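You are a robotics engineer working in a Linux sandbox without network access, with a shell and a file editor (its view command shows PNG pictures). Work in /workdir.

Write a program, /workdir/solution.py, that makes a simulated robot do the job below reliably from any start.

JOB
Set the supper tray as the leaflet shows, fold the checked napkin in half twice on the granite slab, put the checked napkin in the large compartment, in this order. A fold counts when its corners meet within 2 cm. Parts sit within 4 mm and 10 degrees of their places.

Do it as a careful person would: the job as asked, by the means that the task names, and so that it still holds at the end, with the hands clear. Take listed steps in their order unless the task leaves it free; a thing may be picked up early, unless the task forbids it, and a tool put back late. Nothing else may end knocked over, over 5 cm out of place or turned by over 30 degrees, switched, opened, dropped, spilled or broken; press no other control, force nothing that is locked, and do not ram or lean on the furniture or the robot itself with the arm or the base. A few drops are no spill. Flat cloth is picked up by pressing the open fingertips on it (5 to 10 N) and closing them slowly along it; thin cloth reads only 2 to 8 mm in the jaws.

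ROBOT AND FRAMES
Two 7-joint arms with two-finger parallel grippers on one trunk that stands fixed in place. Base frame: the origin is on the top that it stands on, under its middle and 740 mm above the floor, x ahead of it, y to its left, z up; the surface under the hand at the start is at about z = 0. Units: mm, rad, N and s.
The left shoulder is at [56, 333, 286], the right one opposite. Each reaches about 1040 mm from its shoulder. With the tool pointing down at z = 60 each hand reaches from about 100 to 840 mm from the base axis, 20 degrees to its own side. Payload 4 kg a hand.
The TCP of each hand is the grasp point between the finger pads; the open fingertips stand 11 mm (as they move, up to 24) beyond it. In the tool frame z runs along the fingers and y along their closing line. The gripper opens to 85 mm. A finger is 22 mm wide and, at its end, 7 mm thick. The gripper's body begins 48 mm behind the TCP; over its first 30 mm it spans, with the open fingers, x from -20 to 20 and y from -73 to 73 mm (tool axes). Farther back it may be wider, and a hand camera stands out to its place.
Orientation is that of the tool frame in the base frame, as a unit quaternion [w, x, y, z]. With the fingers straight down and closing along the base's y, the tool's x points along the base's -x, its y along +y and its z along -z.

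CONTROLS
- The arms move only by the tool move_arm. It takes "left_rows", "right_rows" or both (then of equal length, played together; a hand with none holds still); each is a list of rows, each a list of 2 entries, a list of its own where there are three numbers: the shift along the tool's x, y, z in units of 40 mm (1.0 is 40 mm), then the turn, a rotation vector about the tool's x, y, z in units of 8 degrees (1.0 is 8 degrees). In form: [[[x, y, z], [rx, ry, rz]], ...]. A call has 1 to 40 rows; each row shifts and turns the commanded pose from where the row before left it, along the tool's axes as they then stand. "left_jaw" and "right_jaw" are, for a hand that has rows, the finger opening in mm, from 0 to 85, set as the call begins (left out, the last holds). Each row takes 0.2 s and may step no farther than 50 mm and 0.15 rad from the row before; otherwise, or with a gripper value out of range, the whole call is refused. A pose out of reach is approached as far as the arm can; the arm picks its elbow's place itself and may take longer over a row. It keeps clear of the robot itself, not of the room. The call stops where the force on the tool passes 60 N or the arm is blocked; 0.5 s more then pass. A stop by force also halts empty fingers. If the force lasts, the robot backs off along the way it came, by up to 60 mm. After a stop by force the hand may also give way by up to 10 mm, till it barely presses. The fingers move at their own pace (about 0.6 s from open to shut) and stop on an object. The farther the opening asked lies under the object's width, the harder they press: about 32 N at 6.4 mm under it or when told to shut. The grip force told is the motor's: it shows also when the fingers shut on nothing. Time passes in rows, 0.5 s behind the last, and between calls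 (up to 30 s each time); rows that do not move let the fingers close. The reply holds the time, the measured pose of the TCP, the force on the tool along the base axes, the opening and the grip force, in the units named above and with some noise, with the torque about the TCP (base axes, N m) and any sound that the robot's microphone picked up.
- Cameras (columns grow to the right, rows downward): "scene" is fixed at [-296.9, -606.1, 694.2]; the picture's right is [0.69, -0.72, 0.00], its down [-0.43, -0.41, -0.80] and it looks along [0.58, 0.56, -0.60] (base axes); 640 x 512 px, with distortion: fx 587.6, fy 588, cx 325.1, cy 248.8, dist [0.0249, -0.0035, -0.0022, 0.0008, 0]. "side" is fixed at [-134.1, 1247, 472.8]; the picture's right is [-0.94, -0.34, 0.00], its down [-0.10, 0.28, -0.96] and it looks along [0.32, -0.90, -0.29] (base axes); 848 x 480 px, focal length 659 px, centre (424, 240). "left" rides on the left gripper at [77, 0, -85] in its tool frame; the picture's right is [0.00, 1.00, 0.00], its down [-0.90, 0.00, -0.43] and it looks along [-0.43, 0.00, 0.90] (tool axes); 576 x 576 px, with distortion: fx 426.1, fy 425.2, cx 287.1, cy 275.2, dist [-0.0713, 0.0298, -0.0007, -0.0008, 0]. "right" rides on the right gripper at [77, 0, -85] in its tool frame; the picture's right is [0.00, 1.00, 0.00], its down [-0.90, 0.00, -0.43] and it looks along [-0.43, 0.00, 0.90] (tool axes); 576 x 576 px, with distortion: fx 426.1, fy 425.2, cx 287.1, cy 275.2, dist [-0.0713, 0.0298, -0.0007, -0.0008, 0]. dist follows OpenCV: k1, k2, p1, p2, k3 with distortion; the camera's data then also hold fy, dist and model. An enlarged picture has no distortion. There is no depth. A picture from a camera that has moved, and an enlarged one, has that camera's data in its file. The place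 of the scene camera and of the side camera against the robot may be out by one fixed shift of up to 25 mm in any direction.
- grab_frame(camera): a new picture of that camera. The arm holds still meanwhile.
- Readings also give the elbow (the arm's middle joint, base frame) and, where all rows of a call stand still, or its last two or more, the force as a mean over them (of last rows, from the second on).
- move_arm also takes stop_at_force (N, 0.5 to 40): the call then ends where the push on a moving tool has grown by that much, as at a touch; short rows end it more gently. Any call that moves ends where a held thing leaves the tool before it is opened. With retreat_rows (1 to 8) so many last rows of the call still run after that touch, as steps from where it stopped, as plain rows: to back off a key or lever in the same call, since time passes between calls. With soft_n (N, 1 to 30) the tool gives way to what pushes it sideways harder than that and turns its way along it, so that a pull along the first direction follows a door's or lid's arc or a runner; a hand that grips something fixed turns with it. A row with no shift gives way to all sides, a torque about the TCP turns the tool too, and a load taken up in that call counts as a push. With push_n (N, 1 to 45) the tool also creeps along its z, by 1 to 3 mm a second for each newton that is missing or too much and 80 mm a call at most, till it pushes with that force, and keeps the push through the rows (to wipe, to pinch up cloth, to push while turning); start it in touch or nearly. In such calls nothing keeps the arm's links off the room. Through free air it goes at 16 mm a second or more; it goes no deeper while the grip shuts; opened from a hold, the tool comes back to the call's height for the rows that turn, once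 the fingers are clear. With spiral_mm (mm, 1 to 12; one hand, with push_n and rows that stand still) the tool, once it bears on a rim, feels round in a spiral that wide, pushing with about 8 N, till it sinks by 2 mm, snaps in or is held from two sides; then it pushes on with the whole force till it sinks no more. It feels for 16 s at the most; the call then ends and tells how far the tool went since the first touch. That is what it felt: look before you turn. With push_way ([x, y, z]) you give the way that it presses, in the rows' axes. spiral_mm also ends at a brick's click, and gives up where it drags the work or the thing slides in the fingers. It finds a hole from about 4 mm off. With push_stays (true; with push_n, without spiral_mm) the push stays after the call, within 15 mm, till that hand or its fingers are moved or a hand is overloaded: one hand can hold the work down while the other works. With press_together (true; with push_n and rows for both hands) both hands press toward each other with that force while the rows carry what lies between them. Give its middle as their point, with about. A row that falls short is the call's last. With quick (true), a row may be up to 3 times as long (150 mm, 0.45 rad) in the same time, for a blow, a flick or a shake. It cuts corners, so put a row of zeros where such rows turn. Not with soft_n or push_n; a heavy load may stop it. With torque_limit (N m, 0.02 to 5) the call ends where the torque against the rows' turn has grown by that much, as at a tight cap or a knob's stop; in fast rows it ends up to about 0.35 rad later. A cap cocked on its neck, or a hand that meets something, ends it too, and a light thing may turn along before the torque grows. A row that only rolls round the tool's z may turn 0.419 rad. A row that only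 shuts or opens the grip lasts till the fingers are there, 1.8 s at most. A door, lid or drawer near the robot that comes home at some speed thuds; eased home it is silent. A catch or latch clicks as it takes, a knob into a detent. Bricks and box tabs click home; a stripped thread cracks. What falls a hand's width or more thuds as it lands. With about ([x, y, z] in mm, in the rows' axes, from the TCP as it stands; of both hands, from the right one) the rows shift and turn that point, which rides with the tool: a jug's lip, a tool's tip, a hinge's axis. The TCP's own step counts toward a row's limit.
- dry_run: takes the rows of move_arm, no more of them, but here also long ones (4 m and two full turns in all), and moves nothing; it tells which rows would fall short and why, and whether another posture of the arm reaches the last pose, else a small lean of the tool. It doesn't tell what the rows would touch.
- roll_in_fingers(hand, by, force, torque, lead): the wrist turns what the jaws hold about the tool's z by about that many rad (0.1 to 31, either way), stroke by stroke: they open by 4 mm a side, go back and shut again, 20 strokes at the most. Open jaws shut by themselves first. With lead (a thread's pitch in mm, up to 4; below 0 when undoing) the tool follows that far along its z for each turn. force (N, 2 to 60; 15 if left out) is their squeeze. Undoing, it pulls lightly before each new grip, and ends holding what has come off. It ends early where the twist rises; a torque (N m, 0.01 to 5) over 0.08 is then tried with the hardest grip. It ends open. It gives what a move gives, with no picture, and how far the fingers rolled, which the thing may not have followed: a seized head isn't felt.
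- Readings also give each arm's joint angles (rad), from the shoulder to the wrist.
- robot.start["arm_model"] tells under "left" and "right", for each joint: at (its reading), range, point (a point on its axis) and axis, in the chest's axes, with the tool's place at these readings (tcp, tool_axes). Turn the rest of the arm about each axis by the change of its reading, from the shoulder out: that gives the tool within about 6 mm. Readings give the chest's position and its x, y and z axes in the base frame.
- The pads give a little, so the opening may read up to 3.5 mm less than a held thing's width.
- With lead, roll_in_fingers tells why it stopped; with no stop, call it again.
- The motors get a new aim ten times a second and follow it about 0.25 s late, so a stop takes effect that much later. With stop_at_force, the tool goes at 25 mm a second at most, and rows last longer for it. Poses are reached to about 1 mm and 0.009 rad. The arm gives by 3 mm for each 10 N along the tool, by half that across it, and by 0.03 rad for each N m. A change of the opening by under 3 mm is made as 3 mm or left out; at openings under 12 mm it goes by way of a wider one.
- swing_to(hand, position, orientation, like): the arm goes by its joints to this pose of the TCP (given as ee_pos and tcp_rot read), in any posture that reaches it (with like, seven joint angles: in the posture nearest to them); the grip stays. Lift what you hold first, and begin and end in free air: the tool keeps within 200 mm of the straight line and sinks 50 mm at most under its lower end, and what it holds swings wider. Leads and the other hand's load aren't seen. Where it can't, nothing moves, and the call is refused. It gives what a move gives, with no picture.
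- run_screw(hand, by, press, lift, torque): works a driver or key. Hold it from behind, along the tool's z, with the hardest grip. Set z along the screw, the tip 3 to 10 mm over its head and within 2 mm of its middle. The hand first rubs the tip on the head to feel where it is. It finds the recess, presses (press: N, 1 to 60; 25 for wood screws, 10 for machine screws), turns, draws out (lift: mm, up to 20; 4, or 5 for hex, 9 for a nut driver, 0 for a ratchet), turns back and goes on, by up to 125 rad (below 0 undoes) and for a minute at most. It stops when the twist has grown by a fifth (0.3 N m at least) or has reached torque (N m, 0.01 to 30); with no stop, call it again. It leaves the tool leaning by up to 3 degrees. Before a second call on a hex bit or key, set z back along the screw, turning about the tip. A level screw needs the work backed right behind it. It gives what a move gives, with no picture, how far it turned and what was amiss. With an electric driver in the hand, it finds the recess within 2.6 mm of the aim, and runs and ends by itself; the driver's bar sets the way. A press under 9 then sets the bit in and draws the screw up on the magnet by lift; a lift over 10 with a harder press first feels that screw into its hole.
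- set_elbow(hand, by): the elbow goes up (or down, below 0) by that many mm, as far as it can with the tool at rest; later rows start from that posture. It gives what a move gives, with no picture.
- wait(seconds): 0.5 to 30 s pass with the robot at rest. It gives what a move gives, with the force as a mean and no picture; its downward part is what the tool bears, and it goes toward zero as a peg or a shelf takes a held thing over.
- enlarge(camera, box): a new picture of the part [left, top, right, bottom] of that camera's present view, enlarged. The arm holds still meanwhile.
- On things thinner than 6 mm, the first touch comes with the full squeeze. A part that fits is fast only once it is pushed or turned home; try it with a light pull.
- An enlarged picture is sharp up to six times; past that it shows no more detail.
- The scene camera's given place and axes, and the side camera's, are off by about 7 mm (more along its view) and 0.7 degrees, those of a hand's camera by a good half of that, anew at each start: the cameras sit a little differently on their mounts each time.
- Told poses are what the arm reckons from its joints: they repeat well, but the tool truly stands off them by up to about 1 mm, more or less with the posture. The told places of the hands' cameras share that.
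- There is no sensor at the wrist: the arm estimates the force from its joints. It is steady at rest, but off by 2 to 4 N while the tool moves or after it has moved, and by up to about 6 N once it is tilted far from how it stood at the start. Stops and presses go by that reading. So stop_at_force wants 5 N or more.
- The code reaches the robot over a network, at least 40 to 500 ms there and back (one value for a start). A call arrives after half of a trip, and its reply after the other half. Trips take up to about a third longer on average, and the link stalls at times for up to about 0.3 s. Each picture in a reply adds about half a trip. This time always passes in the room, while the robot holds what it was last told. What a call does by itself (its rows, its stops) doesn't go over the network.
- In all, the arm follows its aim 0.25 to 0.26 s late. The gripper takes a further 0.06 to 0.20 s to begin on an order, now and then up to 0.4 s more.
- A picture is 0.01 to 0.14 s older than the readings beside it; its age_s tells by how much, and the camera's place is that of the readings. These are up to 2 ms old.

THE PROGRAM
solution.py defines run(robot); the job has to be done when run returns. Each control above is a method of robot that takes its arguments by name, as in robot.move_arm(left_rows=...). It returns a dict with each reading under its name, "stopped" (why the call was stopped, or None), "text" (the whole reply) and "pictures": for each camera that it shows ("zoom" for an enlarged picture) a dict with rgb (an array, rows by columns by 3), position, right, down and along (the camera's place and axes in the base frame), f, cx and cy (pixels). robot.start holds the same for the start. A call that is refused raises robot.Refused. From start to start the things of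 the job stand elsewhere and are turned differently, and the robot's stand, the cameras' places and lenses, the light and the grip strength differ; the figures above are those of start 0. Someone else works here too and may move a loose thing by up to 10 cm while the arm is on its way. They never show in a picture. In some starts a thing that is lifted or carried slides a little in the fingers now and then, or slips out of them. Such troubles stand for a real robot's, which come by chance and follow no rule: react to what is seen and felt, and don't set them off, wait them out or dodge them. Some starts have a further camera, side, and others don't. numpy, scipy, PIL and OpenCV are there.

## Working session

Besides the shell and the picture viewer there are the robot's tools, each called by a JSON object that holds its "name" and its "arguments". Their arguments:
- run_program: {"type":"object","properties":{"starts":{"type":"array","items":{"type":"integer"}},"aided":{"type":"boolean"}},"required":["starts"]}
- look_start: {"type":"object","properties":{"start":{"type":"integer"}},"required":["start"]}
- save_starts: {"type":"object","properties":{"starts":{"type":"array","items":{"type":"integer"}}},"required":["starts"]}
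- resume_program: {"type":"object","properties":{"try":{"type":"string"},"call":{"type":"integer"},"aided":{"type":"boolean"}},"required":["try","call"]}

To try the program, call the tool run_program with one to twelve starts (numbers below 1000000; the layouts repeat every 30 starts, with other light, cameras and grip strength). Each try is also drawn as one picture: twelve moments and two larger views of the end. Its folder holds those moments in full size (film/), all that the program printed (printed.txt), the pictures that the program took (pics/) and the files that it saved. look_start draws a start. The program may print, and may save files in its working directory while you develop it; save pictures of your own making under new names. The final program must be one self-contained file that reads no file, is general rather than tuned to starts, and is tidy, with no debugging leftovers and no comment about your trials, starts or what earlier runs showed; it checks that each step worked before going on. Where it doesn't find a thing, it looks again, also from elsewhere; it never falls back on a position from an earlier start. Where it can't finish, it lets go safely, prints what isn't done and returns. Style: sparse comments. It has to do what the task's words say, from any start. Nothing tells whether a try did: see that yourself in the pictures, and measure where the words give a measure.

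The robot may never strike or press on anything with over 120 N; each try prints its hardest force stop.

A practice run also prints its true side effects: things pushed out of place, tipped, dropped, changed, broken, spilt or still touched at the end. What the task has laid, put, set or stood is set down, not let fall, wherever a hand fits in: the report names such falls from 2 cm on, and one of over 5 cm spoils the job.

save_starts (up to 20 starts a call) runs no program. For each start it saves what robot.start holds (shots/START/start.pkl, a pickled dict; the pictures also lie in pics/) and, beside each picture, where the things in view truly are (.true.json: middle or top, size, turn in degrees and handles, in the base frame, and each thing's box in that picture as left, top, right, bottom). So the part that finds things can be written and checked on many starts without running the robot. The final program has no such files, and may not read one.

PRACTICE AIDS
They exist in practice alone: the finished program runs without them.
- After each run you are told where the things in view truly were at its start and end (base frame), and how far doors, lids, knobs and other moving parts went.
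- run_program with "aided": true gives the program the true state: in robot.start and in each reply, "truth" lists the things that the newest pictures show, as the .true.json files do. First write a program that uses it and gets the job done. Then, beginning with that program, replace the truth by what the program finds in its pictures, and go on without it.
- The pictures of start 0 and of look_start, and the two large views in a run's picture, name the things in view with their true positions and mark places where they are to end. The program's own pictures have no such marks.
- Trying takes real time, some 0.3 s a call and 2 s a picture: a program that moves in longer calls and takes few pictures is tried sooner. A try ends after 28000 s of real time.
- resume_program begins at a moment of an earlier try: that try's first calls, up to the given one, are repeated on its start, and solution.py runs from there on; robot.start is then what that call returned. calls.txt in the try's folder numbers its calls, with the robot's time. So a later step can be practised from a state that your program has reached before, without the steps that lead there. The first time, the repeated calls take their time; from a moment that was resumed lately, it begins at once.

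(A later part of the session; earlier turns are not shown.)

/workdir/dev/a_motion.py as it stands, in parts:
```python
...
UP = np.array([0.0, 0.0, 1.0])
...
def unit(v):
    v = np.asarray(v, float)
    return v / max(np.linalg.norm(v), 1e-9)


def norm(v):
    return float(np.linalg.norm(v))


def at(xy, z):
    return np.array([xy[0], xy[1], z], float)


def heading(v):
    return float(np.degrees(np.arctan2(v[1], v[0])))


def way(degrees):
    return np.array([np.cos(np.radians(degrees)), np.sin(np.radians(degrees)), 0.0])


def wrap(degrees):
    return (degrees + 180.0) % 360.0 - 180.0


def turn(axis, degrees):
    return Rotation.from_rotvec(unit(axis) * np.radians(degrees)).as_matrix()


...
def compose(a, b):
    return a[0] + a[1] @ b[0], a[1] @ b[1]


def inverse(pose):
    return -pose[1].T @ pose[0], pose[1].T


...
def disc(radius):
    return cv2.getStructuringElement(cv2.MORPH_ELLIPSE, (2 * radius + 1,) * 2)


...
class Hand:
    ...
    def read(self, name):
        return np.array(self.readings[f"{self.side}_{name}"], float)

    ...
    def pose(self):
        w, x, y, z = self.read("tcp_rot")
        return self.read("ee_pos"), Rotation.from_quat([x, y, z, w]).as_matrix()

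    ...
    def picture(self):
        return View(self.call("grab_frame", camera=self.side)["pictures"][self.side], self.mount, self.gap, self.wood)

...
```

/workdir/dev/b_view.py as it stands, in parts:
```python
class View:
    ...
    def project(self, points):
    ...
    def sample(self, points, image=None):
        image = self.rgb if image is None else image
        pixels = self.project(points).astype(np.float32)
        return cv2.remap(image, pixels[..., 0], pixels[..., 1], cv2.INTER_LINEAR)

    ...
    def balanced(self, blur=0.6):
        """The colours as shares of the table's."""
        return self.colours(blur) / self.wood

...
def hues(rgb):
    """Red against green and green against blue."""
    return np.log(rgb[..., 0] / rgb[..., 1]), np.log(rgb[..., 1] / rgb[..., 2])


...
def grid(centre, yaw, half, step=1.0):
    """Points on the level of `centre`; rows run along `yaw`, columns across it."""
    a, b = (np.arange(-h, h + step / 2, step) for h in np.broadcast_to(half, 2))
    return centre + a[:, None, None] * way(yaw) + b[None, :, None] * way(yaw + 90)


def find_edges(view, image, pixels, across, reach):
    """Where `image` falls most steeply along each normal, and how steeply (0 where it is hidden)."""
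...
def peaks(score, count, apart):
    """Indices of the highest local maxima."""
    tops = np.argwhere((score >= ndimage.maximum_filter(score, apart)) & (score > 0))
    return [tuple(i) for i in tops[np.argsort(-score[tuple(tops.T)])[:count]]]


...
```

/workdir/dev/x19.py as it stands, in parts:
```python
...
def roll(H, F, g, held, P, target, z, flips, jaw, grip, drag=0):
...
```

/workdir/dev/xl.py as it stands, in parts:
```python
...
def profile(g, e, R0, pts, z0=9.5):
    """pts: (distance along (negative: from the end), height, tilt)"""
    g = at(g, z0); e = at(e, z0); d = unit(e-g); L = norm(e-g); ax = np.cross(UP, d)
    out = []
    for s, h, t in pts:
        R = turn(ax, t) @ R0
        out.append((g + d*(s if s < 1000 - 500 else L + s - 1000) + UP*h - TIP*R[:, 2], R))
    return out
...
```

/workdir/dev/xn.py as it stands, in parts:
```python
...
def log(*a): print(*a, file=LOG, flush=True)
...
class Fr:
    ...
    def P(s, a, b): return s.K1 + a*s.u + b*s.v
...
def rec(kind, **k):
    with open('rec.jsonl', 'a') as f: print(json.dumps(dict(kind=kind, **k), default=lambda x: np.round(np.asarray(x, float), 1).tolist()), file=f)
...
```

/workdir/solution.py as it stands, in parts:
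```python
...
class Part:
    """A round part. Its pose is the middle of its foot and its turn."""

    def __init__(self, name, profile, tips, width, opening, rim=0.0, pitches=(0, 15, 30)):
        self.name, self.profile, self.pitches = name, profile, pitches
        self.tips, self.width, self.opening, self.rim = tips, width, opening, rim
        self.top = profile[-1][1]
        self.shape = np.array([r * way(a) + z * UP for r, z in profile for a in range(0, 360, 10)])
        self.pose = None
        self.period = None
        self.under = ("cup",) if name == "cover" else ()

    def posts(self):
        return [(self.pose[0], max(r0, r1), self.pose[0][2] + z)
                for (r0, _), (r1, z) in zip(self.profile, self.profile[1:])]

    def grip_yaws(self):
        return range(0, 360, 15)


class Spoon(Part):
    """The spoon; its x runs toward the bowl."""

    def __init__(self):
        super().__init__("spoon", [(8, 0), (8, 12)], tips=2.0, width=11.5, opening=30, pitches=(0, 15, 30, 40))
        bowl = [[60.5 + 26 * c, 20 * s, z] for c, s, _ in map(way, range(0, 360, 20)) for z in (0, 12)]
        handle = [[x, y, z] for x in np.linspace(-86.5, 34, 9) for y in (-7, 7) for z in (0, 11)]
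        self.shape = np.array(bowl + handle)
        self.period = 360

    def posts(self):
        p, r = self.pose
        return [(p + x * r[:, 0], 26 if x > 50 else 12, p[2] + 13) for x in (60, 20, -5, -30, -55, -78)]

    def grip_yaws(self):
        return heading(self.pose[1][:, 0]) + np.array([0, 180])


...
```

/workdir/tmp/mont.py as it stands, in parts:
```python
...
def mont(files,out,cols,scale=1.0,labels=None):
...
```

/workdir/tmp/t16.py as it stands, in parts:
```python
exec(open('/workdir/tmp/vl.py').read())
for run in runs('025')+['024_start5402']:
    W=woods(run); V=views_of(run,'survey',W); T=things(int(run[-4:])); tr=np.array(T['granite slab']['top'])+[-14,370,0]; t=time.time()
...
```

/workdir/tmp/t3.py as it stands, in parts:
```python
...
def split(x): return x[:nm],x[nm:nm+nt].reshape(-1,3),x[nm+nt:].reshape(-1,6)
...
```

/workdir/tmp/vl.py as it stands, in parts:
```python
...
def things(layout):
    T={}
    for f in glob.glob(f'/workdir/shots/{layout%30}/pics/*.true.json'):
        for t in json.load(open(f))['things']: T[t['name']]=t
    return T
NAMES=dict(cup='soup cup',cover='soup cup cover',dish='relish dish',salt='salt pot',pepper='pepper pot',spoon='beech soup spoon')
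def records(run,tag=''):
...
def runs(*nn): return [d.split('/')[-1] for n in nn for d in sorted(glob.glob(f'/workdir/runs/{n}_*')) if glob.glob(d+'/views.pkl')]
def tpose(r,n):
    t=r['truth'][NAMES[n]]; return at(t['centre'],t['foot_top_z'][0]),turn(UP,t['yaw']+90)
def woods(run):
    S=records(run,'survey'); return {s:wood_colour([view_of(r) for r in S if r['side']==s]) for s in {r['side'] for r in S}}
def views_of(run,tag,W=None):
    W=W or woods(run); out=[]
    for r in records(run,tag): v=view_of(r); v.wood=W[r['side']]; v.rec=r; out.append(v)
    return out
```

View /workdir/tmp/m1.png

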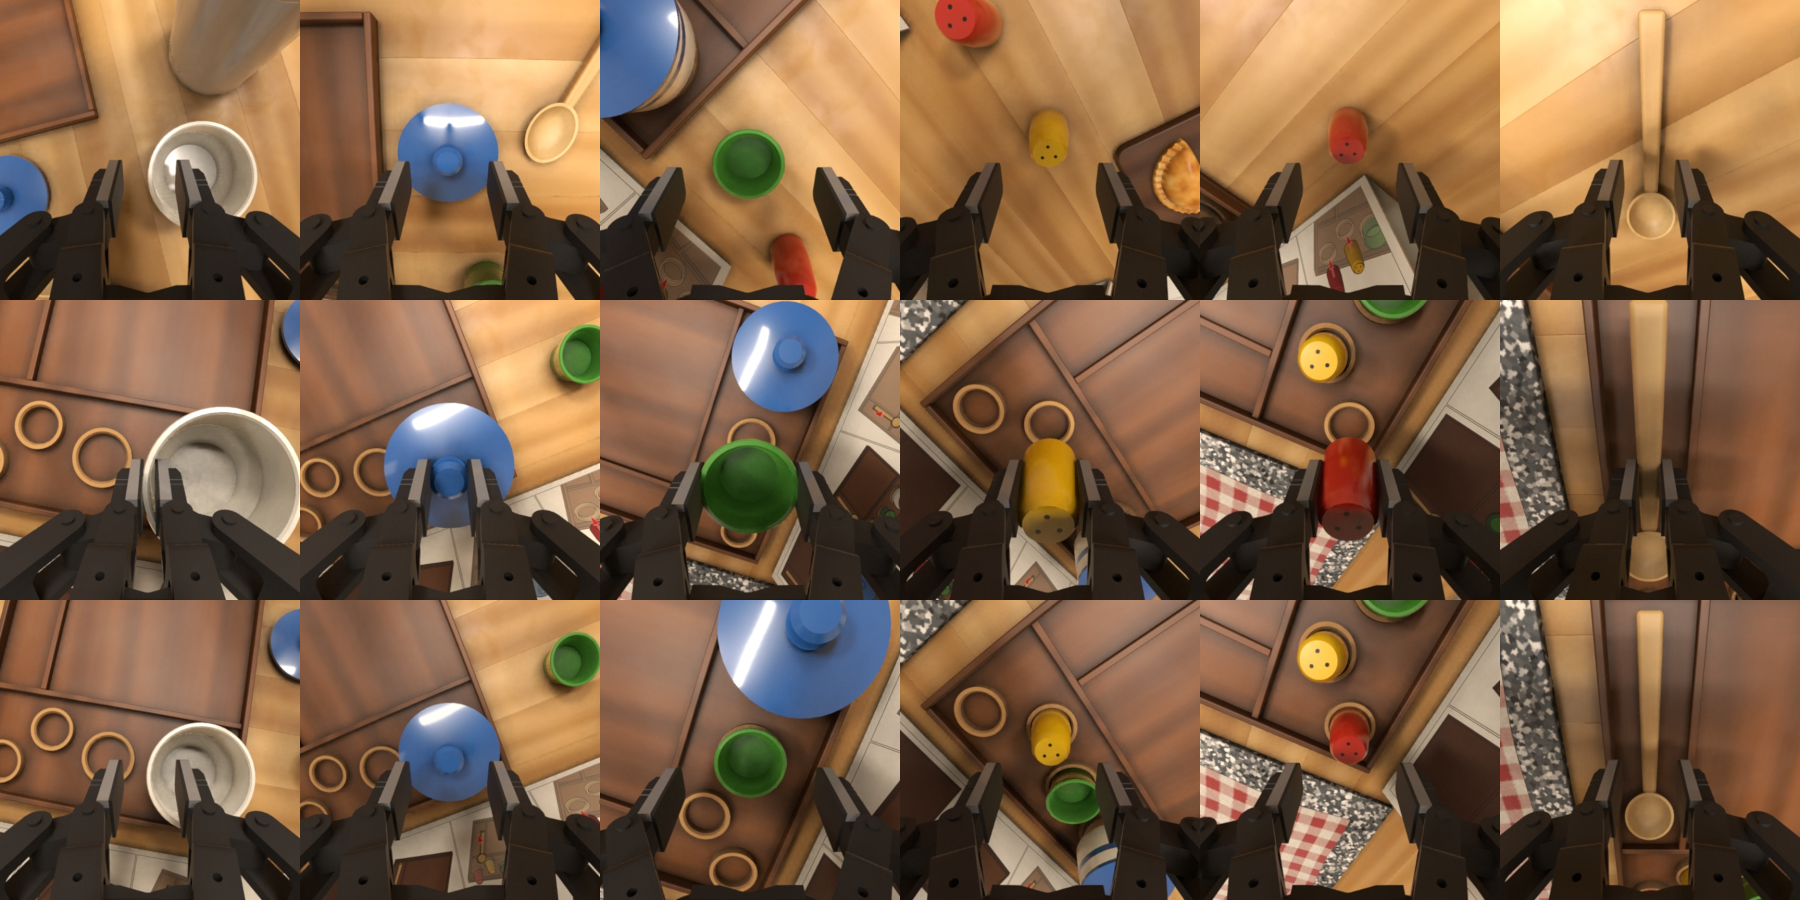

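```bash
cd /workdir; cat > dev/d_parts.py <<'EOF'


class Part:
    """A round part. Its pose is the middle of its foot and its turn."""

    rim, period, under, pitches = 0.0, None, (), (0, 15, 30)

    def __init__(self, name, profile, grip, tint, shades=None):
        """grip: the fingertips' height, the width between them and the opening to come with.
        tint: the mix of colours in which it stands out; shades: the bounds of its two hues."""
        self.name, self.profile, self.tint, self.shades = name, profile, np.float32(tint), shades
        self.tips, self.width, self.opening = grip
        self.radius, self.top = np.max(profile, axis=0)
        self.shape = np.array([r * way(a) + z * UP for r, z in profile for a in range(0, 360, 10)])
        self.pose = None

    def body(self, pose=None):
        p, r = pose or self.pose
        return p + self.shape @ r.T

    def posts(self):
        return [(self.pose[0], max(r0, r1), self.pose[0][2] + z)
                for (r0, _), (r1, z) in zip(self.profile, self.profile[1:])]

    def grip_yaws(self):
        return range(0, 360, 15)

    def edges(self, view, pose):
        """Points of the part that show as its outline, and the outward normals in the picture."""
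        pixels = view.project(self.body(pose))
        hull = cv2.convexHull(pixels.astype(np.float32), returnPoints=False)[:, 0]
        hull = np.append(hull, hull[0])
        run = np.append(0, np.cumsum(np.linalg.norm(np.diff(pixels[hull], axis=0), axis=1)))
        points = np.stack([np.interp(np.arange(100) / 100 * run[-1], run, c) for c in self.shape[hull].T], axis=1)
        pixels = view.project(pose[0] + points @ pose[1].T)
        along = np.roll(pixels, -1, axis=0) - np.roll(pixels, 1, axis=0)
        return points, along[:, ::-1] * [1, -1] / np.maximum(np.linalg.norm(along, axis=1), 1e-6)[:, None]

    def guesses(self, view, centre, half, level):
        """Poses at which a patch of its colour and size shows."""
        points = grid(at(centre, level + 0.6 * self.top), 0, half, 3)
        rgb, free = view.sample(points, view.balanced(1.0)) + 0.01, view.sample(points, view.free) > 0
        (a, b), (a0, a1, b0, b1) = hues(rgb), self.shades
        votes = np.float32((a > a0) & (a < a1) & (b > b0) & (b < b1) & (rgb.max(axis=-1) > 0.35) & free)
        away = np.linalg.norm(grid(np.zeros(3), 0, 75, 3), axis=-1) - self.radius
        inside, around = away < -2, np.abs(away - 24) < 8
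        score = cv2.filter2D(votes, -1, inside / inside.sum() - 1.5 * around / around.sum()) - 0.25
        return [(at(points[i], level), np.eye(3)) for i in peaks(score, 3, 15)]


class Cup(Part):
    """The soup cup; it is held by its wall and seen by its light rim."""

    rim, pitches = 39.0, (0, 15, 30, 42)

    def edges(self, view, pose):
        out = np.array([way(a) for a in range(0, 360, 6)])
        points = np.vstack([41 * out, 37.3 * out]) + self.top * UP
        return points, view.across(pose[0] + points @ pose[1].T, np.vstack([out, -out]) @ pose[1].T, pose[1][:, 2])[1]


class Cover(Part):
    under = ("cup",)


class Pot(Part):
    """A salt or pepper pot; its x runs toward one of its three holes."""


class Spoon(Part):
    """The spoon; its x runs toward the bowl."""

    period, pitches = 360, (0, 15, 30, 40)

    def __init__(self):
        super().__init__("spoon", [(8, 0), (8, 12)], (2, 11.5, 30), (0, 0.6, 0.4))
        bowl = [[60.5 + 26 * c, 20 * s, 12, *unit([c / 26, s / 20, 0])] for c, s, _ in map(way, range(-156, 157, 8))]
        sides = [[x, s * np.interp(x, [-86.5, 34], [7.5, 5]), 11, 0, s, 0] for s in (1, -1) for x in range(-82, 31, 4)]
        end = [[-86.5, y, 11, -1, 0, 0] for y in (-4, -2, 0, 2, 4)]
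        self.outline, self.normals = np.hsplit(np.array(bowl + sides + end), 2)
        self.shape = np.vstack([self.outline[::2], self.outline[::2] * [1, 1, 0]])

    def posts(self):
        p, r = self.pose
        return [(p + x * r[:, 0], 26 if x > 50 else 12, p[2] + 13) for x in (60, 20, -5, -30, -55, -78)]

    def grip_yaws(self):
        return heading(self.pose[1][:, 0]) + np.array([0, 180])

    def edges(self, view, pose):
        return self.outline, view.across(pose[0] + self.outline @ pose[1].T, self.normals @ pose[1].T, pose[1][:, 2])[1]

    def guesses(self, view, centre, half, level):
        """Poses at which both edges of the handle and both halves of the bowl show."""
        points = grid(at(centre, level + 11), 0, half, 2)
        rgb, free = view.sample(points, view.balanced(0.8)) + 0.01, view.sample(points, view.free)
        light = np.log(rgb @ self.tint)
        known = cv2.erode(free, disc(1)) * (cv2.dilate(np.uint8(np.hypot(*hues(rgb)) < 0.25), disc(1)) > 0)
        slope = np.stack(np.gradient(light), axis=-1)
        slope *= (known / (np.linalg.norm(slope, axis=-1) + 0.05))[..., None]
        groups = 2 * (self.outline[:, 0] > 34) + (self.outline[:, 1] > 0)
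        padded, found = np.pad(slope, ((50, 50), (50, 50), (0, 0))), []
        for yaw in range(0, 360, 4):
            r, sums = turn(UP, yaw), np.zeros((4, *light.shape), np.float32)
            for (i, j, _), normal, k in zip(np.rint(self.outline @ r.T / 2).astype(int)[::2] + 50,
                                            np.float32(self.normals @ r.T)[::2], groups[::2]):
                sums[k] -= padded[i:i + len(light), j:j + light.shape[1]] @ normal[:2]
            sums /= np.bincount(groups[::2])[:, None, None]
            score = sums.min(axis=0) + sums.mean(axis=0) - 0.3
            found += [(score[i], at(points[i], level), r) for i in peaks(score, 1, 20)]
        return [f[1:] for f in sorted(found, key=lambda f: -f[0])[:3]]


def make_parts():
    pot = [(16.6, 0), (16.6, 19), (13.8, 49), (11.3, 54)]
    return [Cup("cup", [(30.7, 0), (30.7, 9), (41, 27), (41, 68)], (42, 4, 30), (0, 0, 0.7), (-0.42, -0.08, -0.55, -0.17)),
            Cover("cover", [(36, 0), (42, 8), (42, 11), (11, 18), (11, 34)], (20, 21, 44), (-1.3, 0, 1), (-9, -0.4, -9, -0.55)),
            Part("dish", [(21.3, 0), (21.3, 8), (26, 32)], (15, 51, 72), (-1, 1.3, -0.3), (-9, -0.35, -0.15, 9)),
            Pot("salt", pot, (15, 32, 54), (0.5, 0.5, -1), (-0.25, 0.25, 0.5, 9)),
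            Pot("pepper", pot, (15, 32, 54), (1, -1.1, 0), (0.5, 9, -9, 9)), Spoon()]


def fit_part(view, part, pose, give, pivot=None, reaches=(10, 6, 4, 2.5)):
    """The pose that suits the picture, and the share of the part's outline that is met.
    give: how far it may be off, in shifts (mm) and turns (degrees) of the pivot's frame."""
    image, give = view.balanced() @ part.tint, np.array(give, float)
    pivot = pivot or (pose[0], np.eye(3))
    held = compose(inverse(pivot), pose)

    def placed(x):
        change = give[:3] * x[:3], Rotation.from_rotvec(np.radians(give[3:] * x[3:])).as_matrix()
        return compose(compose(pivot, change), held)

    def misses(x):
        p, r = placed(x)
        return np.append(np.sum((view.project(p + points @ r.T) - pixels) * across, axis=1) / 1.5, x)

    x = np.zeros(6)
    for reach in reaches:
        p, r = placed(x)
        points, across = part.edges(view, (p, r))
        pixels, steep = find_edges(view, image, view.project(p + points @ r.T), across, reach)
        use = steep > max(0.012, 0.15 * np.percentile(steep, 85))
        if use.sum() < 12:
            return pose, 0.0
        expected = max(np.sum(steep != 0), 0.45 * len(points))
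        points, pixels, across = points[use], pixels[use], across[use]
        x = least_squares(misses, x, loss="soft_l1" if reach > 4 else "cauchy", f_scale=max(reach / 5, 1), max_nfev=12).x
    scale = view.focal[0] / norm(placed(x)[0] - view.position)
    return placed(x), float(np.sum(np.abs(misses(x)[:-6]) < 0.5 + 0.2 * scale) / expected)
EOF
cat > tmp/t17.py <<'EOF'
exec(open('/workdir/tmp/vl.py').read())
tag=sys.argv[1]; names=sys.argv[2].split(','); rng=np.random.default_rng(0)
PARTS={p.name:p for p in make_parts()}
RUNS=[r for r in runs('025')+['024_start5402'] if records(r,'near')]
ims=[]
for n in names:
  part=PARTS[n]
  for run in RUNS:
    for v in views_of(run,tag+' '+n):
        tp=tpose(v.rec,n); t=v.rec['truth'][NAMES[n]]
        p0=(tp[0]+at(rng.normal(0,1.5,2),0),tp[1]); give=eval(sys.argv[3]) if len(sys.argv)>3 else (8,8,0,0,0,8*(n=='spoon'))
        t0=time.time(); P,q=fit_part(v,part,p0,give); R=v.rec['pose'][1]; F=turn(UP,heading(-R[:,0]))
        c=P[0]+P[1][:,2]*t['size'][2]/2
        print(n,run[-4:],(c-t['centre'])@F,'yaw %.1f'%wrap(heading(P[1][:,0])-heading(tp[1][:,0])),'tilt',P[1][:,2]@F*57,t['tilt'],'q %.2f'%q,'%.2fs'%(time.time()-t0))
        im=np.ascontiguousarray(v.rgb[...,::-1]); pts,ac=part.edges(v,P); px=v.project(P[0]+pts@P[1].T); lo=px.min(0)-15; s=(px.max(0)+15-lo).max(); k=300/s
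        im=cv2.warpAffine(im,np.array([[k,0,-lo[0]*k],[0,k,-lo[1]*k]]),(300,300),flags=cv2.INTER_CUBIC)
        for a in ((px-lo)*k).round().astype(int): cv2.circle(im,tuple(a),1,(255,0,255),-1)
        ims.append(im)
mont(ims[:24],'tmp/m1.png',6)
EOF
python tmp/t17.py near cup,cover,dish,salt,pepper,spoon
```

```text
cup 5431 [-0.9 -1.2  0. ] yaw 0.0 tilt [ 0.  0. 57.] 0 q 0.95 0.03s
cup 5433 [-0.9  0.3  0. ] yaw 0.0 tilt [ 0.  0. 57.] 0 q 0.77 0.02s
cup 5434 [-0.9  2.   0. ] yaw 0.0 tilt [ 0.  0. 57.] 0 q 0.92 0.03s
cup 5437 [ 1.9 -0.1  0. ] yaw 0.0 tilt [ 0.  0. 57.] 0 q 0.82 0.03s
cup 5440 [-0.1  1.   0. ] yaw 0.0 tilt [ 0.  0. 57.] 0 q 0.78 0.03s
cup 5441 [-1.3 -0.   0. ] yaw 0.0 tilt [ 0.  0. 57.] 0 q 0.89 0.03s
cup 5443 [-0.7 -0.  -0. ] yaw 0.0 tilt [ 0.  0. 57.] 0 q 0.73 0.03s
cup 5443 [-0.3 -0.5 -0. ] yaw 0.0 tilt [ 0.  0. 57.] 0 q 0.83 0.03s
cup 5444 [ 0.4 -1.   0. ] yaw 0.0 tilt [ 0.  0. 57.] 0 q 0.71 0.03s
cup 5444 [-0.2  0.2  0. ] yaw 0.0 tilt [ 0.  0. 57.] 0 q 0.67 0.03s
cup 5444 [-0.4 -0.7  0. ] yaw 0.0 tilt [ 0.  0. 57.] 0 q 0.78 0.03s
cup 5453 [-1.1 -0.1 -0. ] yaw 0.0 tilt [ 0.  0. 57.] 0 q 0.85 0.02s
cup 5402 [ 0.7 -1.5  0. ] yaw 0.0 tilt [ 0.  0. 57.] 0 q 0.72 0.03s
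cover 5431 [-1.  -0.3  0. ] yaw 0.0 tilt [ 0.  0. 57.] 0 q 1.00 0.02s
cover 5433 [-0.  -0.1  0. ] yaw 0.0 tilt [ 0.  0. 57.] 0 q 1.00 0.02s
cover 5434 [0.2 1.  0. ] yaw 0.0 tilt [ 0.  0. 57.] 0 q 1.00 0.02s
cover 5437 [ 1.1 -1.6  0. ] yaw 0.0 tilt [ 0.  0. 57.] 0 q 1.00 0.03s
cover 5440 [1.1 0.6 0. ] yaw 0.0 tilt [ 0.  0. 57.] 0 q 1.00 0.06s
cover 5441 [ 0.5 -0.1  0. ] yaw 0.0 tilt [ 0.  0. 57.] 0 q 1.00 0.02s
cover 5443 [ 0.4 -0.1  0. ] yaw 0.0 tilt [ 0.  0. 57.] 0 q 1.00 0.02s
cover 5444 [ 0.6 -0.5  0. ] yaw 0.0 tilt [ 0.  0. 57.] 0 q 1.00 0.02s
cover 5453 [-0.5 -0.3  0. ] yaw 0.0 tilt [ 0.  0. 57.] 0 q 1.00 0.05s
cover 5453 [-0.6 -0.2  0. ] yaw 0.0 tilt [ 0.  0. 57.] 0 q 1.00 0.07s
cover 5402 [-0.1 -1.2  0. ] yaw 0.0 tilt [ 0.  0. 57.] 0 q 1.00 0.06s
dish 5431 [-0.3 -0.2 -0. ] yaw 0.0 tilt [ 0.  0. 57.] 0 q 1.00 0.04s
dish 5431 [-0.1 -0.6 -0. ] yaw 0.0 tilt [ 0.  0. 57.] 0 q 1.00 0.02s
dish 5433 [-1.2  0.2  0. ] yaw 0.0 tilt [ 0.  0. 57.] 0 q 1.00 0.02s
dish 5434 [-0.8  1.5  0. ] yaw 0.0 tilt [ 0.  0. 57.] 0 q 1.00 0.02s
dish 5437 [ 1.1 -1.6  0. ] yaw 0.0 tilt [ 0.  0. 57.] 0 q 1.00 0.02s
dish 5440 [ 0.  -0.6  0. ] yaw 0.0 tilt [ 0.  0. 57.] 0 q 1.00 0.02s
dish 5441 [ 0.3 -0.9  0. ] yaw 0.0 tilt [ 0.  0. 57.] 0 q 1.00 0.02s
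dish 5443 [-0.1  0.9 -0. ] yaw 0.0 tilt [ 0.  0. 57.] 0 q 1.00 0.02s
dish 5444 [-0.3 -0.6  0. ] yaw 0.0 tilt [ 0.  0. 57.] 0 q 1.00 0.02s
dish 5453 [-1.  -0.1  0. ] yaw 0.0 tilt [ 0.  0. 57.] 0 q 1.00 0.04s
dish 5402 [-0.7 -0.6  0. ] yaw 0.0 tilt [ 0.  0. 57.] 0 q 1.00 0.03s
salt 5431 [-0.5 -0.5  0. ] yaw 0.0 tilt [ 0.  0. 57.] 0 q 0.42 0.03s
salt 5433 [-0.5  0.4  0. ] yaw 0.0 tilt [ 0.  0. 57.] 0 q 0.65 0.02s
salt 5434 [ 0.7 -0.2 -0. ] yaw 0.0 tilt [ 0.  0. 57.] 0 q 0.36 0.02s
salt 5437 [ 0.9 -0.4 -0. ] yaw 0.0 tilt [ 0.  0. 57.] 0 q 0.43 0.03s
salt 5440 [ 1.2  0.4 -0. ] yaw 0.0 tilt [ 0.  0. 57.] 0 q 0.38 0.03s
salt 5441 [-0.7  0.2  0. ] yaw 0.0 tilt [ 0.  0. 57.] 0 q 0.55 0.03s
salt 5443 [-0.1  1.  -0. ] yaw 0.0 tilt [ 0.  0. 57.] 0 q 0.51 0.05s
salt 5444 [ 0.5 -1.1  0. ] yaw 0.0 tilt [ 0.  0. 57.] 0 q 0.47 0.04s
salt 5453 [-0.6 -0.6  0. ] yaw 0.0 tilt [ 0.  0. 57.] 0 q 0.54 0.08s
salt 5402 [-0.4 -1.3  0. ] yaw 0.0 tilt [ 0.  0. 57.] 0 q 0.46 0.05s
salt 5402 [-1.1 -0.7 -0. ] yaw 0.0 tilt [ 0.  0. 57.] 0 q 0.48 0.05s
pepper 5431 [-0.4  0.8  0. ] yaw 0.0 tilt [ 0.  0. 57.] 0 q 0.28 0.03s
pepper 5433 [-1.1  0.3  0. ] yaw 0.0 tilt [ 0.  0. 57.] 0 q 0.35 0.03s
pepper 5434 [ 0.6 -0.7  0. ] yaw 0.0 tilt [ 0.  0. 57.] 0 q 0.38 0.03s
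pepper 5437 [-0.4 -0.3  0. ] yaw 0.0 tilt [ 0.  0. 57.] 0 q 0.25 0.03s
pepper 5440 [-0.2 -0.2  0. ] yaw 0.0 tilt [ 0.  0. 57.] 0 q 0.34 0.03s
pepper 5441 [-0.3 -0.2  0. ] yaw 0.0 tilt [ 0.  0. 57.] 0 q 0.29 0.03s
pepper 5443 [-0.  -1.2 -0. ] yaw 0.0 tilt [ 0.  0. 57.] 0 q 0.32 0.03s
pepper 5444 [-0.1  0.4  0. ] yaw 0.0 tilt [ 0.  0. 57.] 0 q 0.21 0.02s
pepper 5453 [-0.1 -0.4 -0. ] yaw 0.0 tilt [ 0.  0. 57.] 0 q 0.39 0.02s
pepper 5402 [-0.4 -1.3  0. ] yaw 0.0 tilt [ 0.  0. 57.] 0 q 0.41 0.03s
spoon 5431 [ 1.  -1.5 -0.5] yaw -0.2 tilt [ 0.  0. 57.] 0 q 0.47 0.02s
spoon 5433 [ 1.   0.8 -0.5] yaw -0.3 tilt [ 0.  0. 57.] 0 q 0.53 0.02s
spoon 5434 [ 2.2  1.  -0.5] yaw 0.2 tilt [ 0.  0. 57.] 0 q 0.56 0.02s
spoon 5434 [ 1.7  0.7 -0.5] yaw 0.7 tilt [ 0.  0. 57.] 0 q 0.94 0.02s
spoon 5437 [ 2.1 -1.4 -0.5] yaw -0.4 tilt [ 0.  0. 57.] 0 q 0.51 0.06s
spoon 5440 [ 2.3  0.5 -0.5] yaw -0.4 tilt [ 0.  0. 57.] 0 q 0.54 0.03s
spoon 5441 [ 2.  -0.7 -0.5] yaw 0.1 tilt [ 0.  0. 57.] 0 q 0.52 0.03s
spoon 5443 [ 2.3  1.3 -0.5] yaw 0.2 tilt [ 0.  0. 57.] 0 q 0.52 0.05s
spoon 5444 [ 1.7 -0.7 -0.5] yaw -0.4 tilt [ 0.  0. 57.] 0 q 0.50 0.07s
spoon 5444 [ 2.1 -0.1 -0.5] yaw 0.4 tilt [ 0.  0. 57.] 0 q 0.95 0.05s
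spoon 5444 [ 2.2 -0.1 -0.5] yaw 0.4 tilt [ 0.  0. 57.] 0 q 0.95 0.05s
spoon 5453 [ 1.1 -0.2 -0.5] yaw -0.5 tilt [ 0.  0. 57.] 0 q 0.51 0.05s
spoon 5453 [ 1.   0.8 -0.5] yaw -0.7 tilt [ 0.  0. 57.] 0 q 0.52 0.04s
spoon 5402 [-0.2  0.4 -0.5] yaw 0.8 tilt [ 0.  0. 57.] 0 q 0.53 0.03s
```

```bash
cd /workdir; sed -i 's/^mont(ims\[:24\]/mont(ims[::max(1,len(ims)\/\/18)][:18]/' tmp/t17.py; python tmp/t17.py near cup,salt,pepper,spoon >/dev/null; cp tmp/m1.png tmp/m2.png; python tmp/t17.py hover cup,salt,pepper,spoon | cut -c1-100 | awk '{print $1,$2,$3,$4,$5,$6,$7,$8,$(NF-1)}' | tr '\n' ';'; python -c "
import cv2,numpy as np
cv2.imwrite('tmp/m3.png',np.vstack([cv2.imread('tmp/m2.png'),cv2.imread('tmp/m1.png')]))"
```

```text
cup 5431 [-1. -0.3 0. ] yaw 0.0 0.49;cup 5433 [-0.4 -0.9 0. ] yaw 0.0 0.55;cup 5434 [0. 1.2 0. ] yaw 0.0 0.46;cup 5437 [ 1.4 -1.3 0. ] yaw 0.74;cup 5440 [-0. 0.3 0. ] yaw 0.0 0.56;cup 5441 [ 1. -0.7 0. ] yaw 0.74;cup 5443 [-0.4 1.1 -0. ] yaw 0.0 0.24;cup 5443 [ 0.2 0. -0. ] yaw 0.59;cup 5444 [3.1 6.2 0. ] yaw 0.0 0.42;cup 5444 [ 0.1 -0.3 0. ] yaw 0.70;cup 5444 [-0.2 -0. 0. ] yaw 0.0 0.48;cup 5453 [ 0.9 -0.2 -0. ] yaw 0.56;cup 5402 [-0.1 -0.6 0. ] yaw 0.0 0.68;salt 5431 [-0.5 -0.7 0. ] yaw 0.0 0.85;salt 5433 [-0.1 -0.6 0. ] yaw 0.0 0.75;salt 5434 [ 0.1 0.5 -0. ] yaw 0.94;salt 5437 [ 0.8 -0.9 -0. ] yaw 0.71;salt 5440 [ 0.2 -1.4 -0. ] yaw 0.85;salt 5441 [1. 0.2 0. ] yaw 0.0 0.93;salt 5443 [ 0.7 -0.5 -0. ] yaw 0.94;salt 5444 [0.2 0. 0. ] yaw 0.0 0.89;salt 5453 [-0.8 -0.6 0. ] yaw 0.0 0.84;salt 5402 [-1.1 -1. -0. ] yaw 0.0 0.83;salt 5402 [-0.3 -0.2 -0. ] yaw 0.0 0.71;pepper 5431 [-0.1 -1.3 0. ] yaw 0.0 0.78;pepper 5433 [0.1 0.5 0. ] yaw 0.0 0.88;pepper 5434 [0.2 1.9 0. ] yaw 0.0 0.81;pepper 5437 [ 1.3 -1.9 0. ] yaw 0.71;pepper 5440 [ 0.7 -0.5 0. ] yaw 0.77;pepper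 5441 [ 1. -0.7 0. ] yaw 0.85;pepper 5443 [ 1. 1.3 -0. ] yaw 0.79;pepper 5444 [ 0.5 -0.9 0. ] yaw 0.80;pepper 5453 [-0.2 -0.4 -0. ] yaw 0.0 0.78;pepper 5402 [-0.7 -0.2 0. ] yaw 0.0 0.72;spoon 5431 [ 1.3 -0.4 -0.5] yaw -0.1 0.82;spoon 5433 [ 1.3 0.6 -0.5] yaw -0.4 0.88;spoon 5434 [ 2.3 1.8 -0.5] yaw 0.5 0.65;spoon 5434 [ 2.2 1.4 -0.5] yaw 0.7 0.91;spoon 5437 [ 2.7 -1.1 -0.5] yaw -0.4 0.85;spoon 5440 [ 2.4 -0.5 -0.5] yaw -0.2 1.00;spoon 5443 [ 2.4 1.2 -0.5] yaw 0.2 0.83;spoon 5444 [ 2.3 -0.2 -0.5] yaw -0.1 0.80;spoon 5444 [ 3.7 -0.1 -0.5] yaw 0.5 0.94;spoon 5444 [ 2.7 -0.2 -0.5] yaw 0.5 0.86;spoon 5453 [ 1.7 -0.9 -0.5] yaw -0.2 0.73;spoon 5453 [ 1.5 -0.2 -0.5] yaw -0.4 0.81;spoon 5402 [-0.2 0.8 -0.5] yaw 0.8 tilt 0.71;
```

View /workdir/tmp/m3.png

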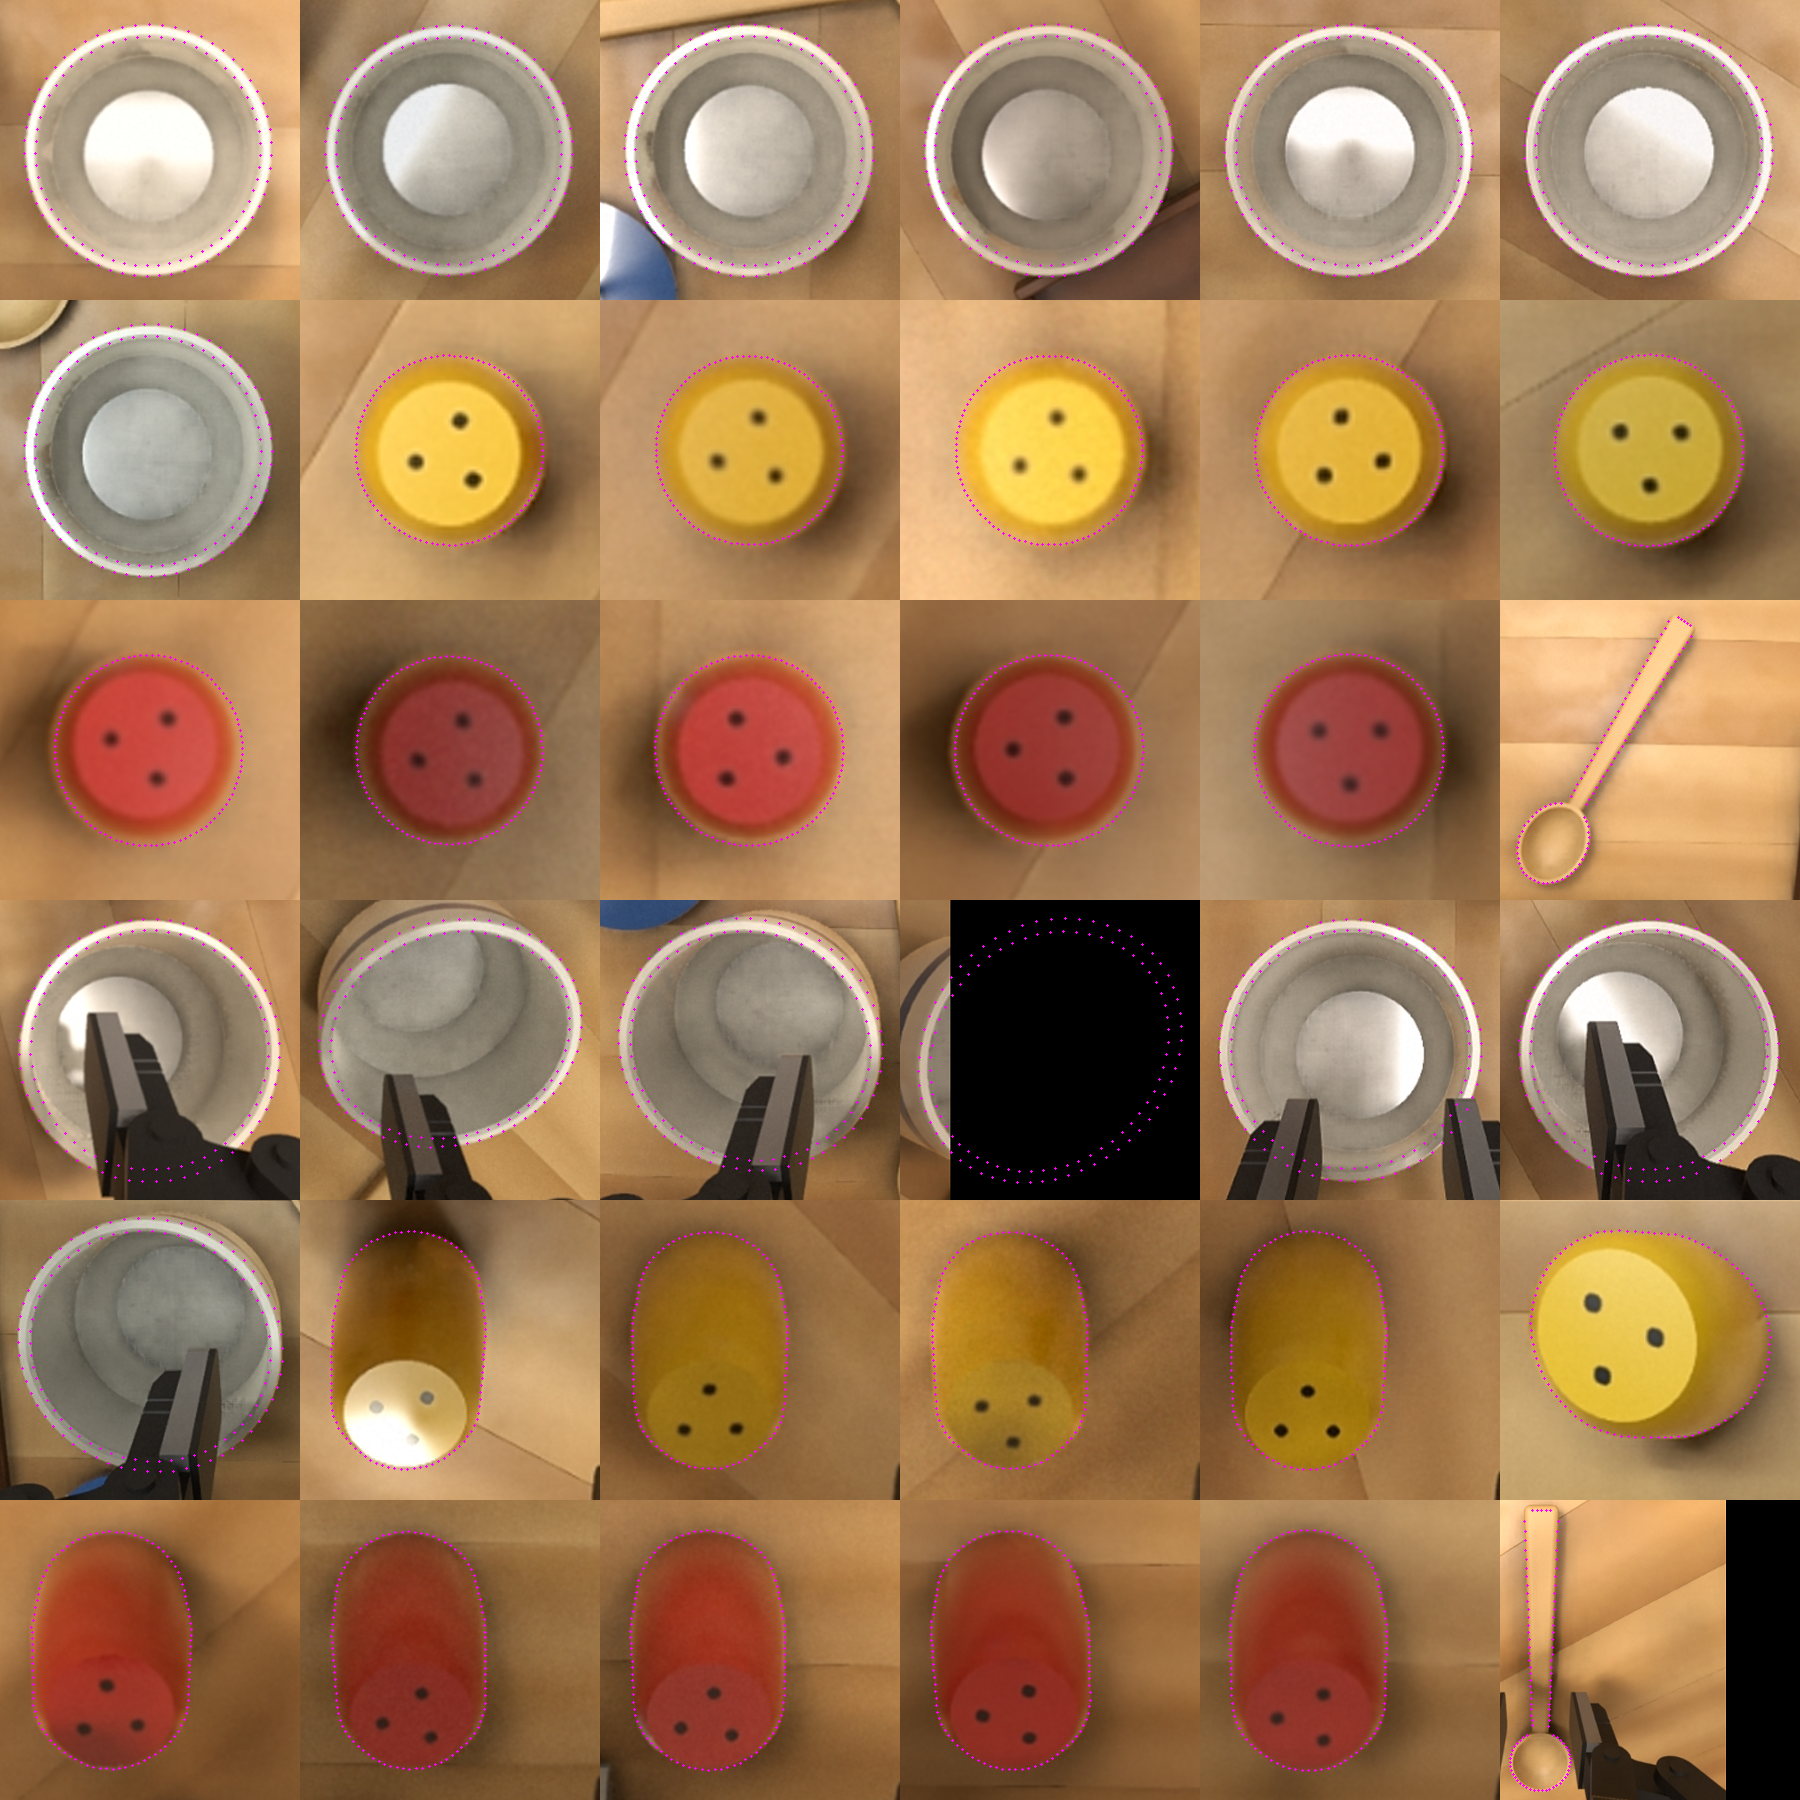

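```bash
cd /workdir; cat > tmp/t18.py <<'EOF'
exec(open('/workdir/tmp/vl.py').read())
PARTS={p.name:p for p in make_parts()}
RUNS=[r for r in runs('025')+['024_start5402'] if records(r,'near')]
WW={r:woods(r) for r in RUNS}
np.set_printoptions(precision=2)
for n,tags in (('cup',('near','hover','lifted','after')),('spoon',('near','hover','after','lifted'))):
  part=PARTS[n]
  for tag in tags:
    res=[]
    for run in RUNS:
      for v in views_of(run,tag+' '+n,WW[run]):
        tp=tpose(v.rec,n); t=v.rec['truth'][NAMES[n]]
        if t['tilt']>1: continue
        P,q=fit_part(v,part,tp,(2,2,0,0,0,1*(n=='spoon'))) if n=='cup' else (tp,1)
        pts,ac=part.edges(v,P); W=P[0]+pts@P[1].T; px=v.project(W); f,st=find_edges(v,v.balanced()@part.tint,px,ac,5)
        d=np.sum((f-px)*ac,1)*np.linalg.norm(W-v.position,axis=1)/v.focal[0]; d[st<0.02]=np.nan; res.append(d)
    res=np.array(res)
    if n=='cup': print(n,tag,np.nanmedian(res[:,:60]),np.nanmedian(res[:,60:]),np.nanstd(np.nanmedian(res[:,:60],1)))
    else: m=np.nanmedian(res,0); print(n,tag,'bowl',m[:40:3],'\n  side',((m[40:69]+m[69:98])/2)[::3],'end',m[98:])
EOF
python tmp/t18.py 2>&1 | grep -v Warn; python - <<'EOF'
exec(open('/workdir/tmp/vl.py').read())
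print(things(0)['beech soup spoon'], things(0)['soup cup'], things(0)['salt pot'],things(0)['soup cup cover'],things(0)['relish dish'])
EOF
```

```text
  else: m=np.nanmedian(res,0); print(n,tag,'bowl',m[:40:3],'\n  side',((m[40:69]+m[69:98])/2)[::3],'end',m[98:])
cup near -0.35418929138305955 -0.5365704852861231 0.07785601397021524
cup hover -0.3160909903224668 -0.45791383311131273 0.11249387612419849
cup lifted -0.46855774410484313 -0.21171827538646695 0.22342926550441092
cup after -0.2940249658454808 -0.4007093164141996 0.11953043430183824
spoon near bowl [-1.38 -0.95 -0.52 -0.01  0.71  1.43  1.82  1.89  1.44  1.16  0.58  0.03 -0.74 -1.32] 
  side [-0.89 -0.89 -0.99 -0.99 -1.19 -1.18 -1.08 -0.96 -1.   -0.91] end [-1.67 -1.63 -1.79 -1.82 -1.73]
spoon hover bowl [-1.71 -0.95   nan   nan   nan  2.28  2.5   2.54  1.68   nan   nan   nan -0.42 -1.42] 
  side [-0.39 -0.36 -0.35 -0.35 -0.25 -0.17 -0.14 -0.03 -0.28  0.09] end [-0.9  -1.16 -0.61 -0.61 -1.01]
spoon after bowl [-1.53 -0.14  0.38   nan   nan  2.48  2.09  2.33  1.02  1.6    nan  0.33 -0.55 -1.45] 
  side [-0.16 -0.15 -0.25 -0.17 -0.27 -0.27 -0.33 -0.23 -0.22  0.07] end [-0.22 -0.22 -0.23 -0.12 -0.04]
spoon lifted bowl [nan nan nan nan nan nan nan nan nan nan nan nan nan nan] 
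  side [-0.04 -0.16 -0.19 -0.21 -0.2  -0.11 -0.54   nan   nan   nan] end [-0.28 -0.62 -0.46 -0.73 -0.56]
{'name': 'beech soup spoon', 'centre': [193.0, 418.0, 7.0], 'size': [40.0, 173.0, 13.0], 'yaw': -59.0, 'tilt': 0, 'foot_top_z': [0.0, 13.0]} {'name': 'soup cup', 'centre': [277.0, 378.0, 34.0], 'size': [82.0, 82.0, 68.0], 'yaw': -109.0, 'tilt': 0, 'foot_top_z': [0.0, 68.0], 'box': [303, -34, 420, 24]} {'name': 'salt pot', 'centre': [447.0, 454.0, 27.0], 'size': [33.0, 32.0, 54.0], 'yaw': 125.0, 'tilt': 0, 'foot_top_z': [0.0, 54.0], 'box': [403, 157, 450, 200]} {'name': 'soup cup cover', 'centre': [344.0, 318.0, 17.0], 'size': [84.0, 84.0, 34.0], 'yaw': -93.0, 'tilt': 0, 'foot_top_z': [0.0, 34.0], 'box': [232, 4, 329, 109]} {'name': 'relish dish', 'centre': [460.0, 334.0, 16.0], 'size': [52.0, 52.0, 32.0], 'yaw': -91.0, 'tilt': 0, 'foot_top_z': [0.0, 32.0], 'box': [271, 165, 327, 221]}
```

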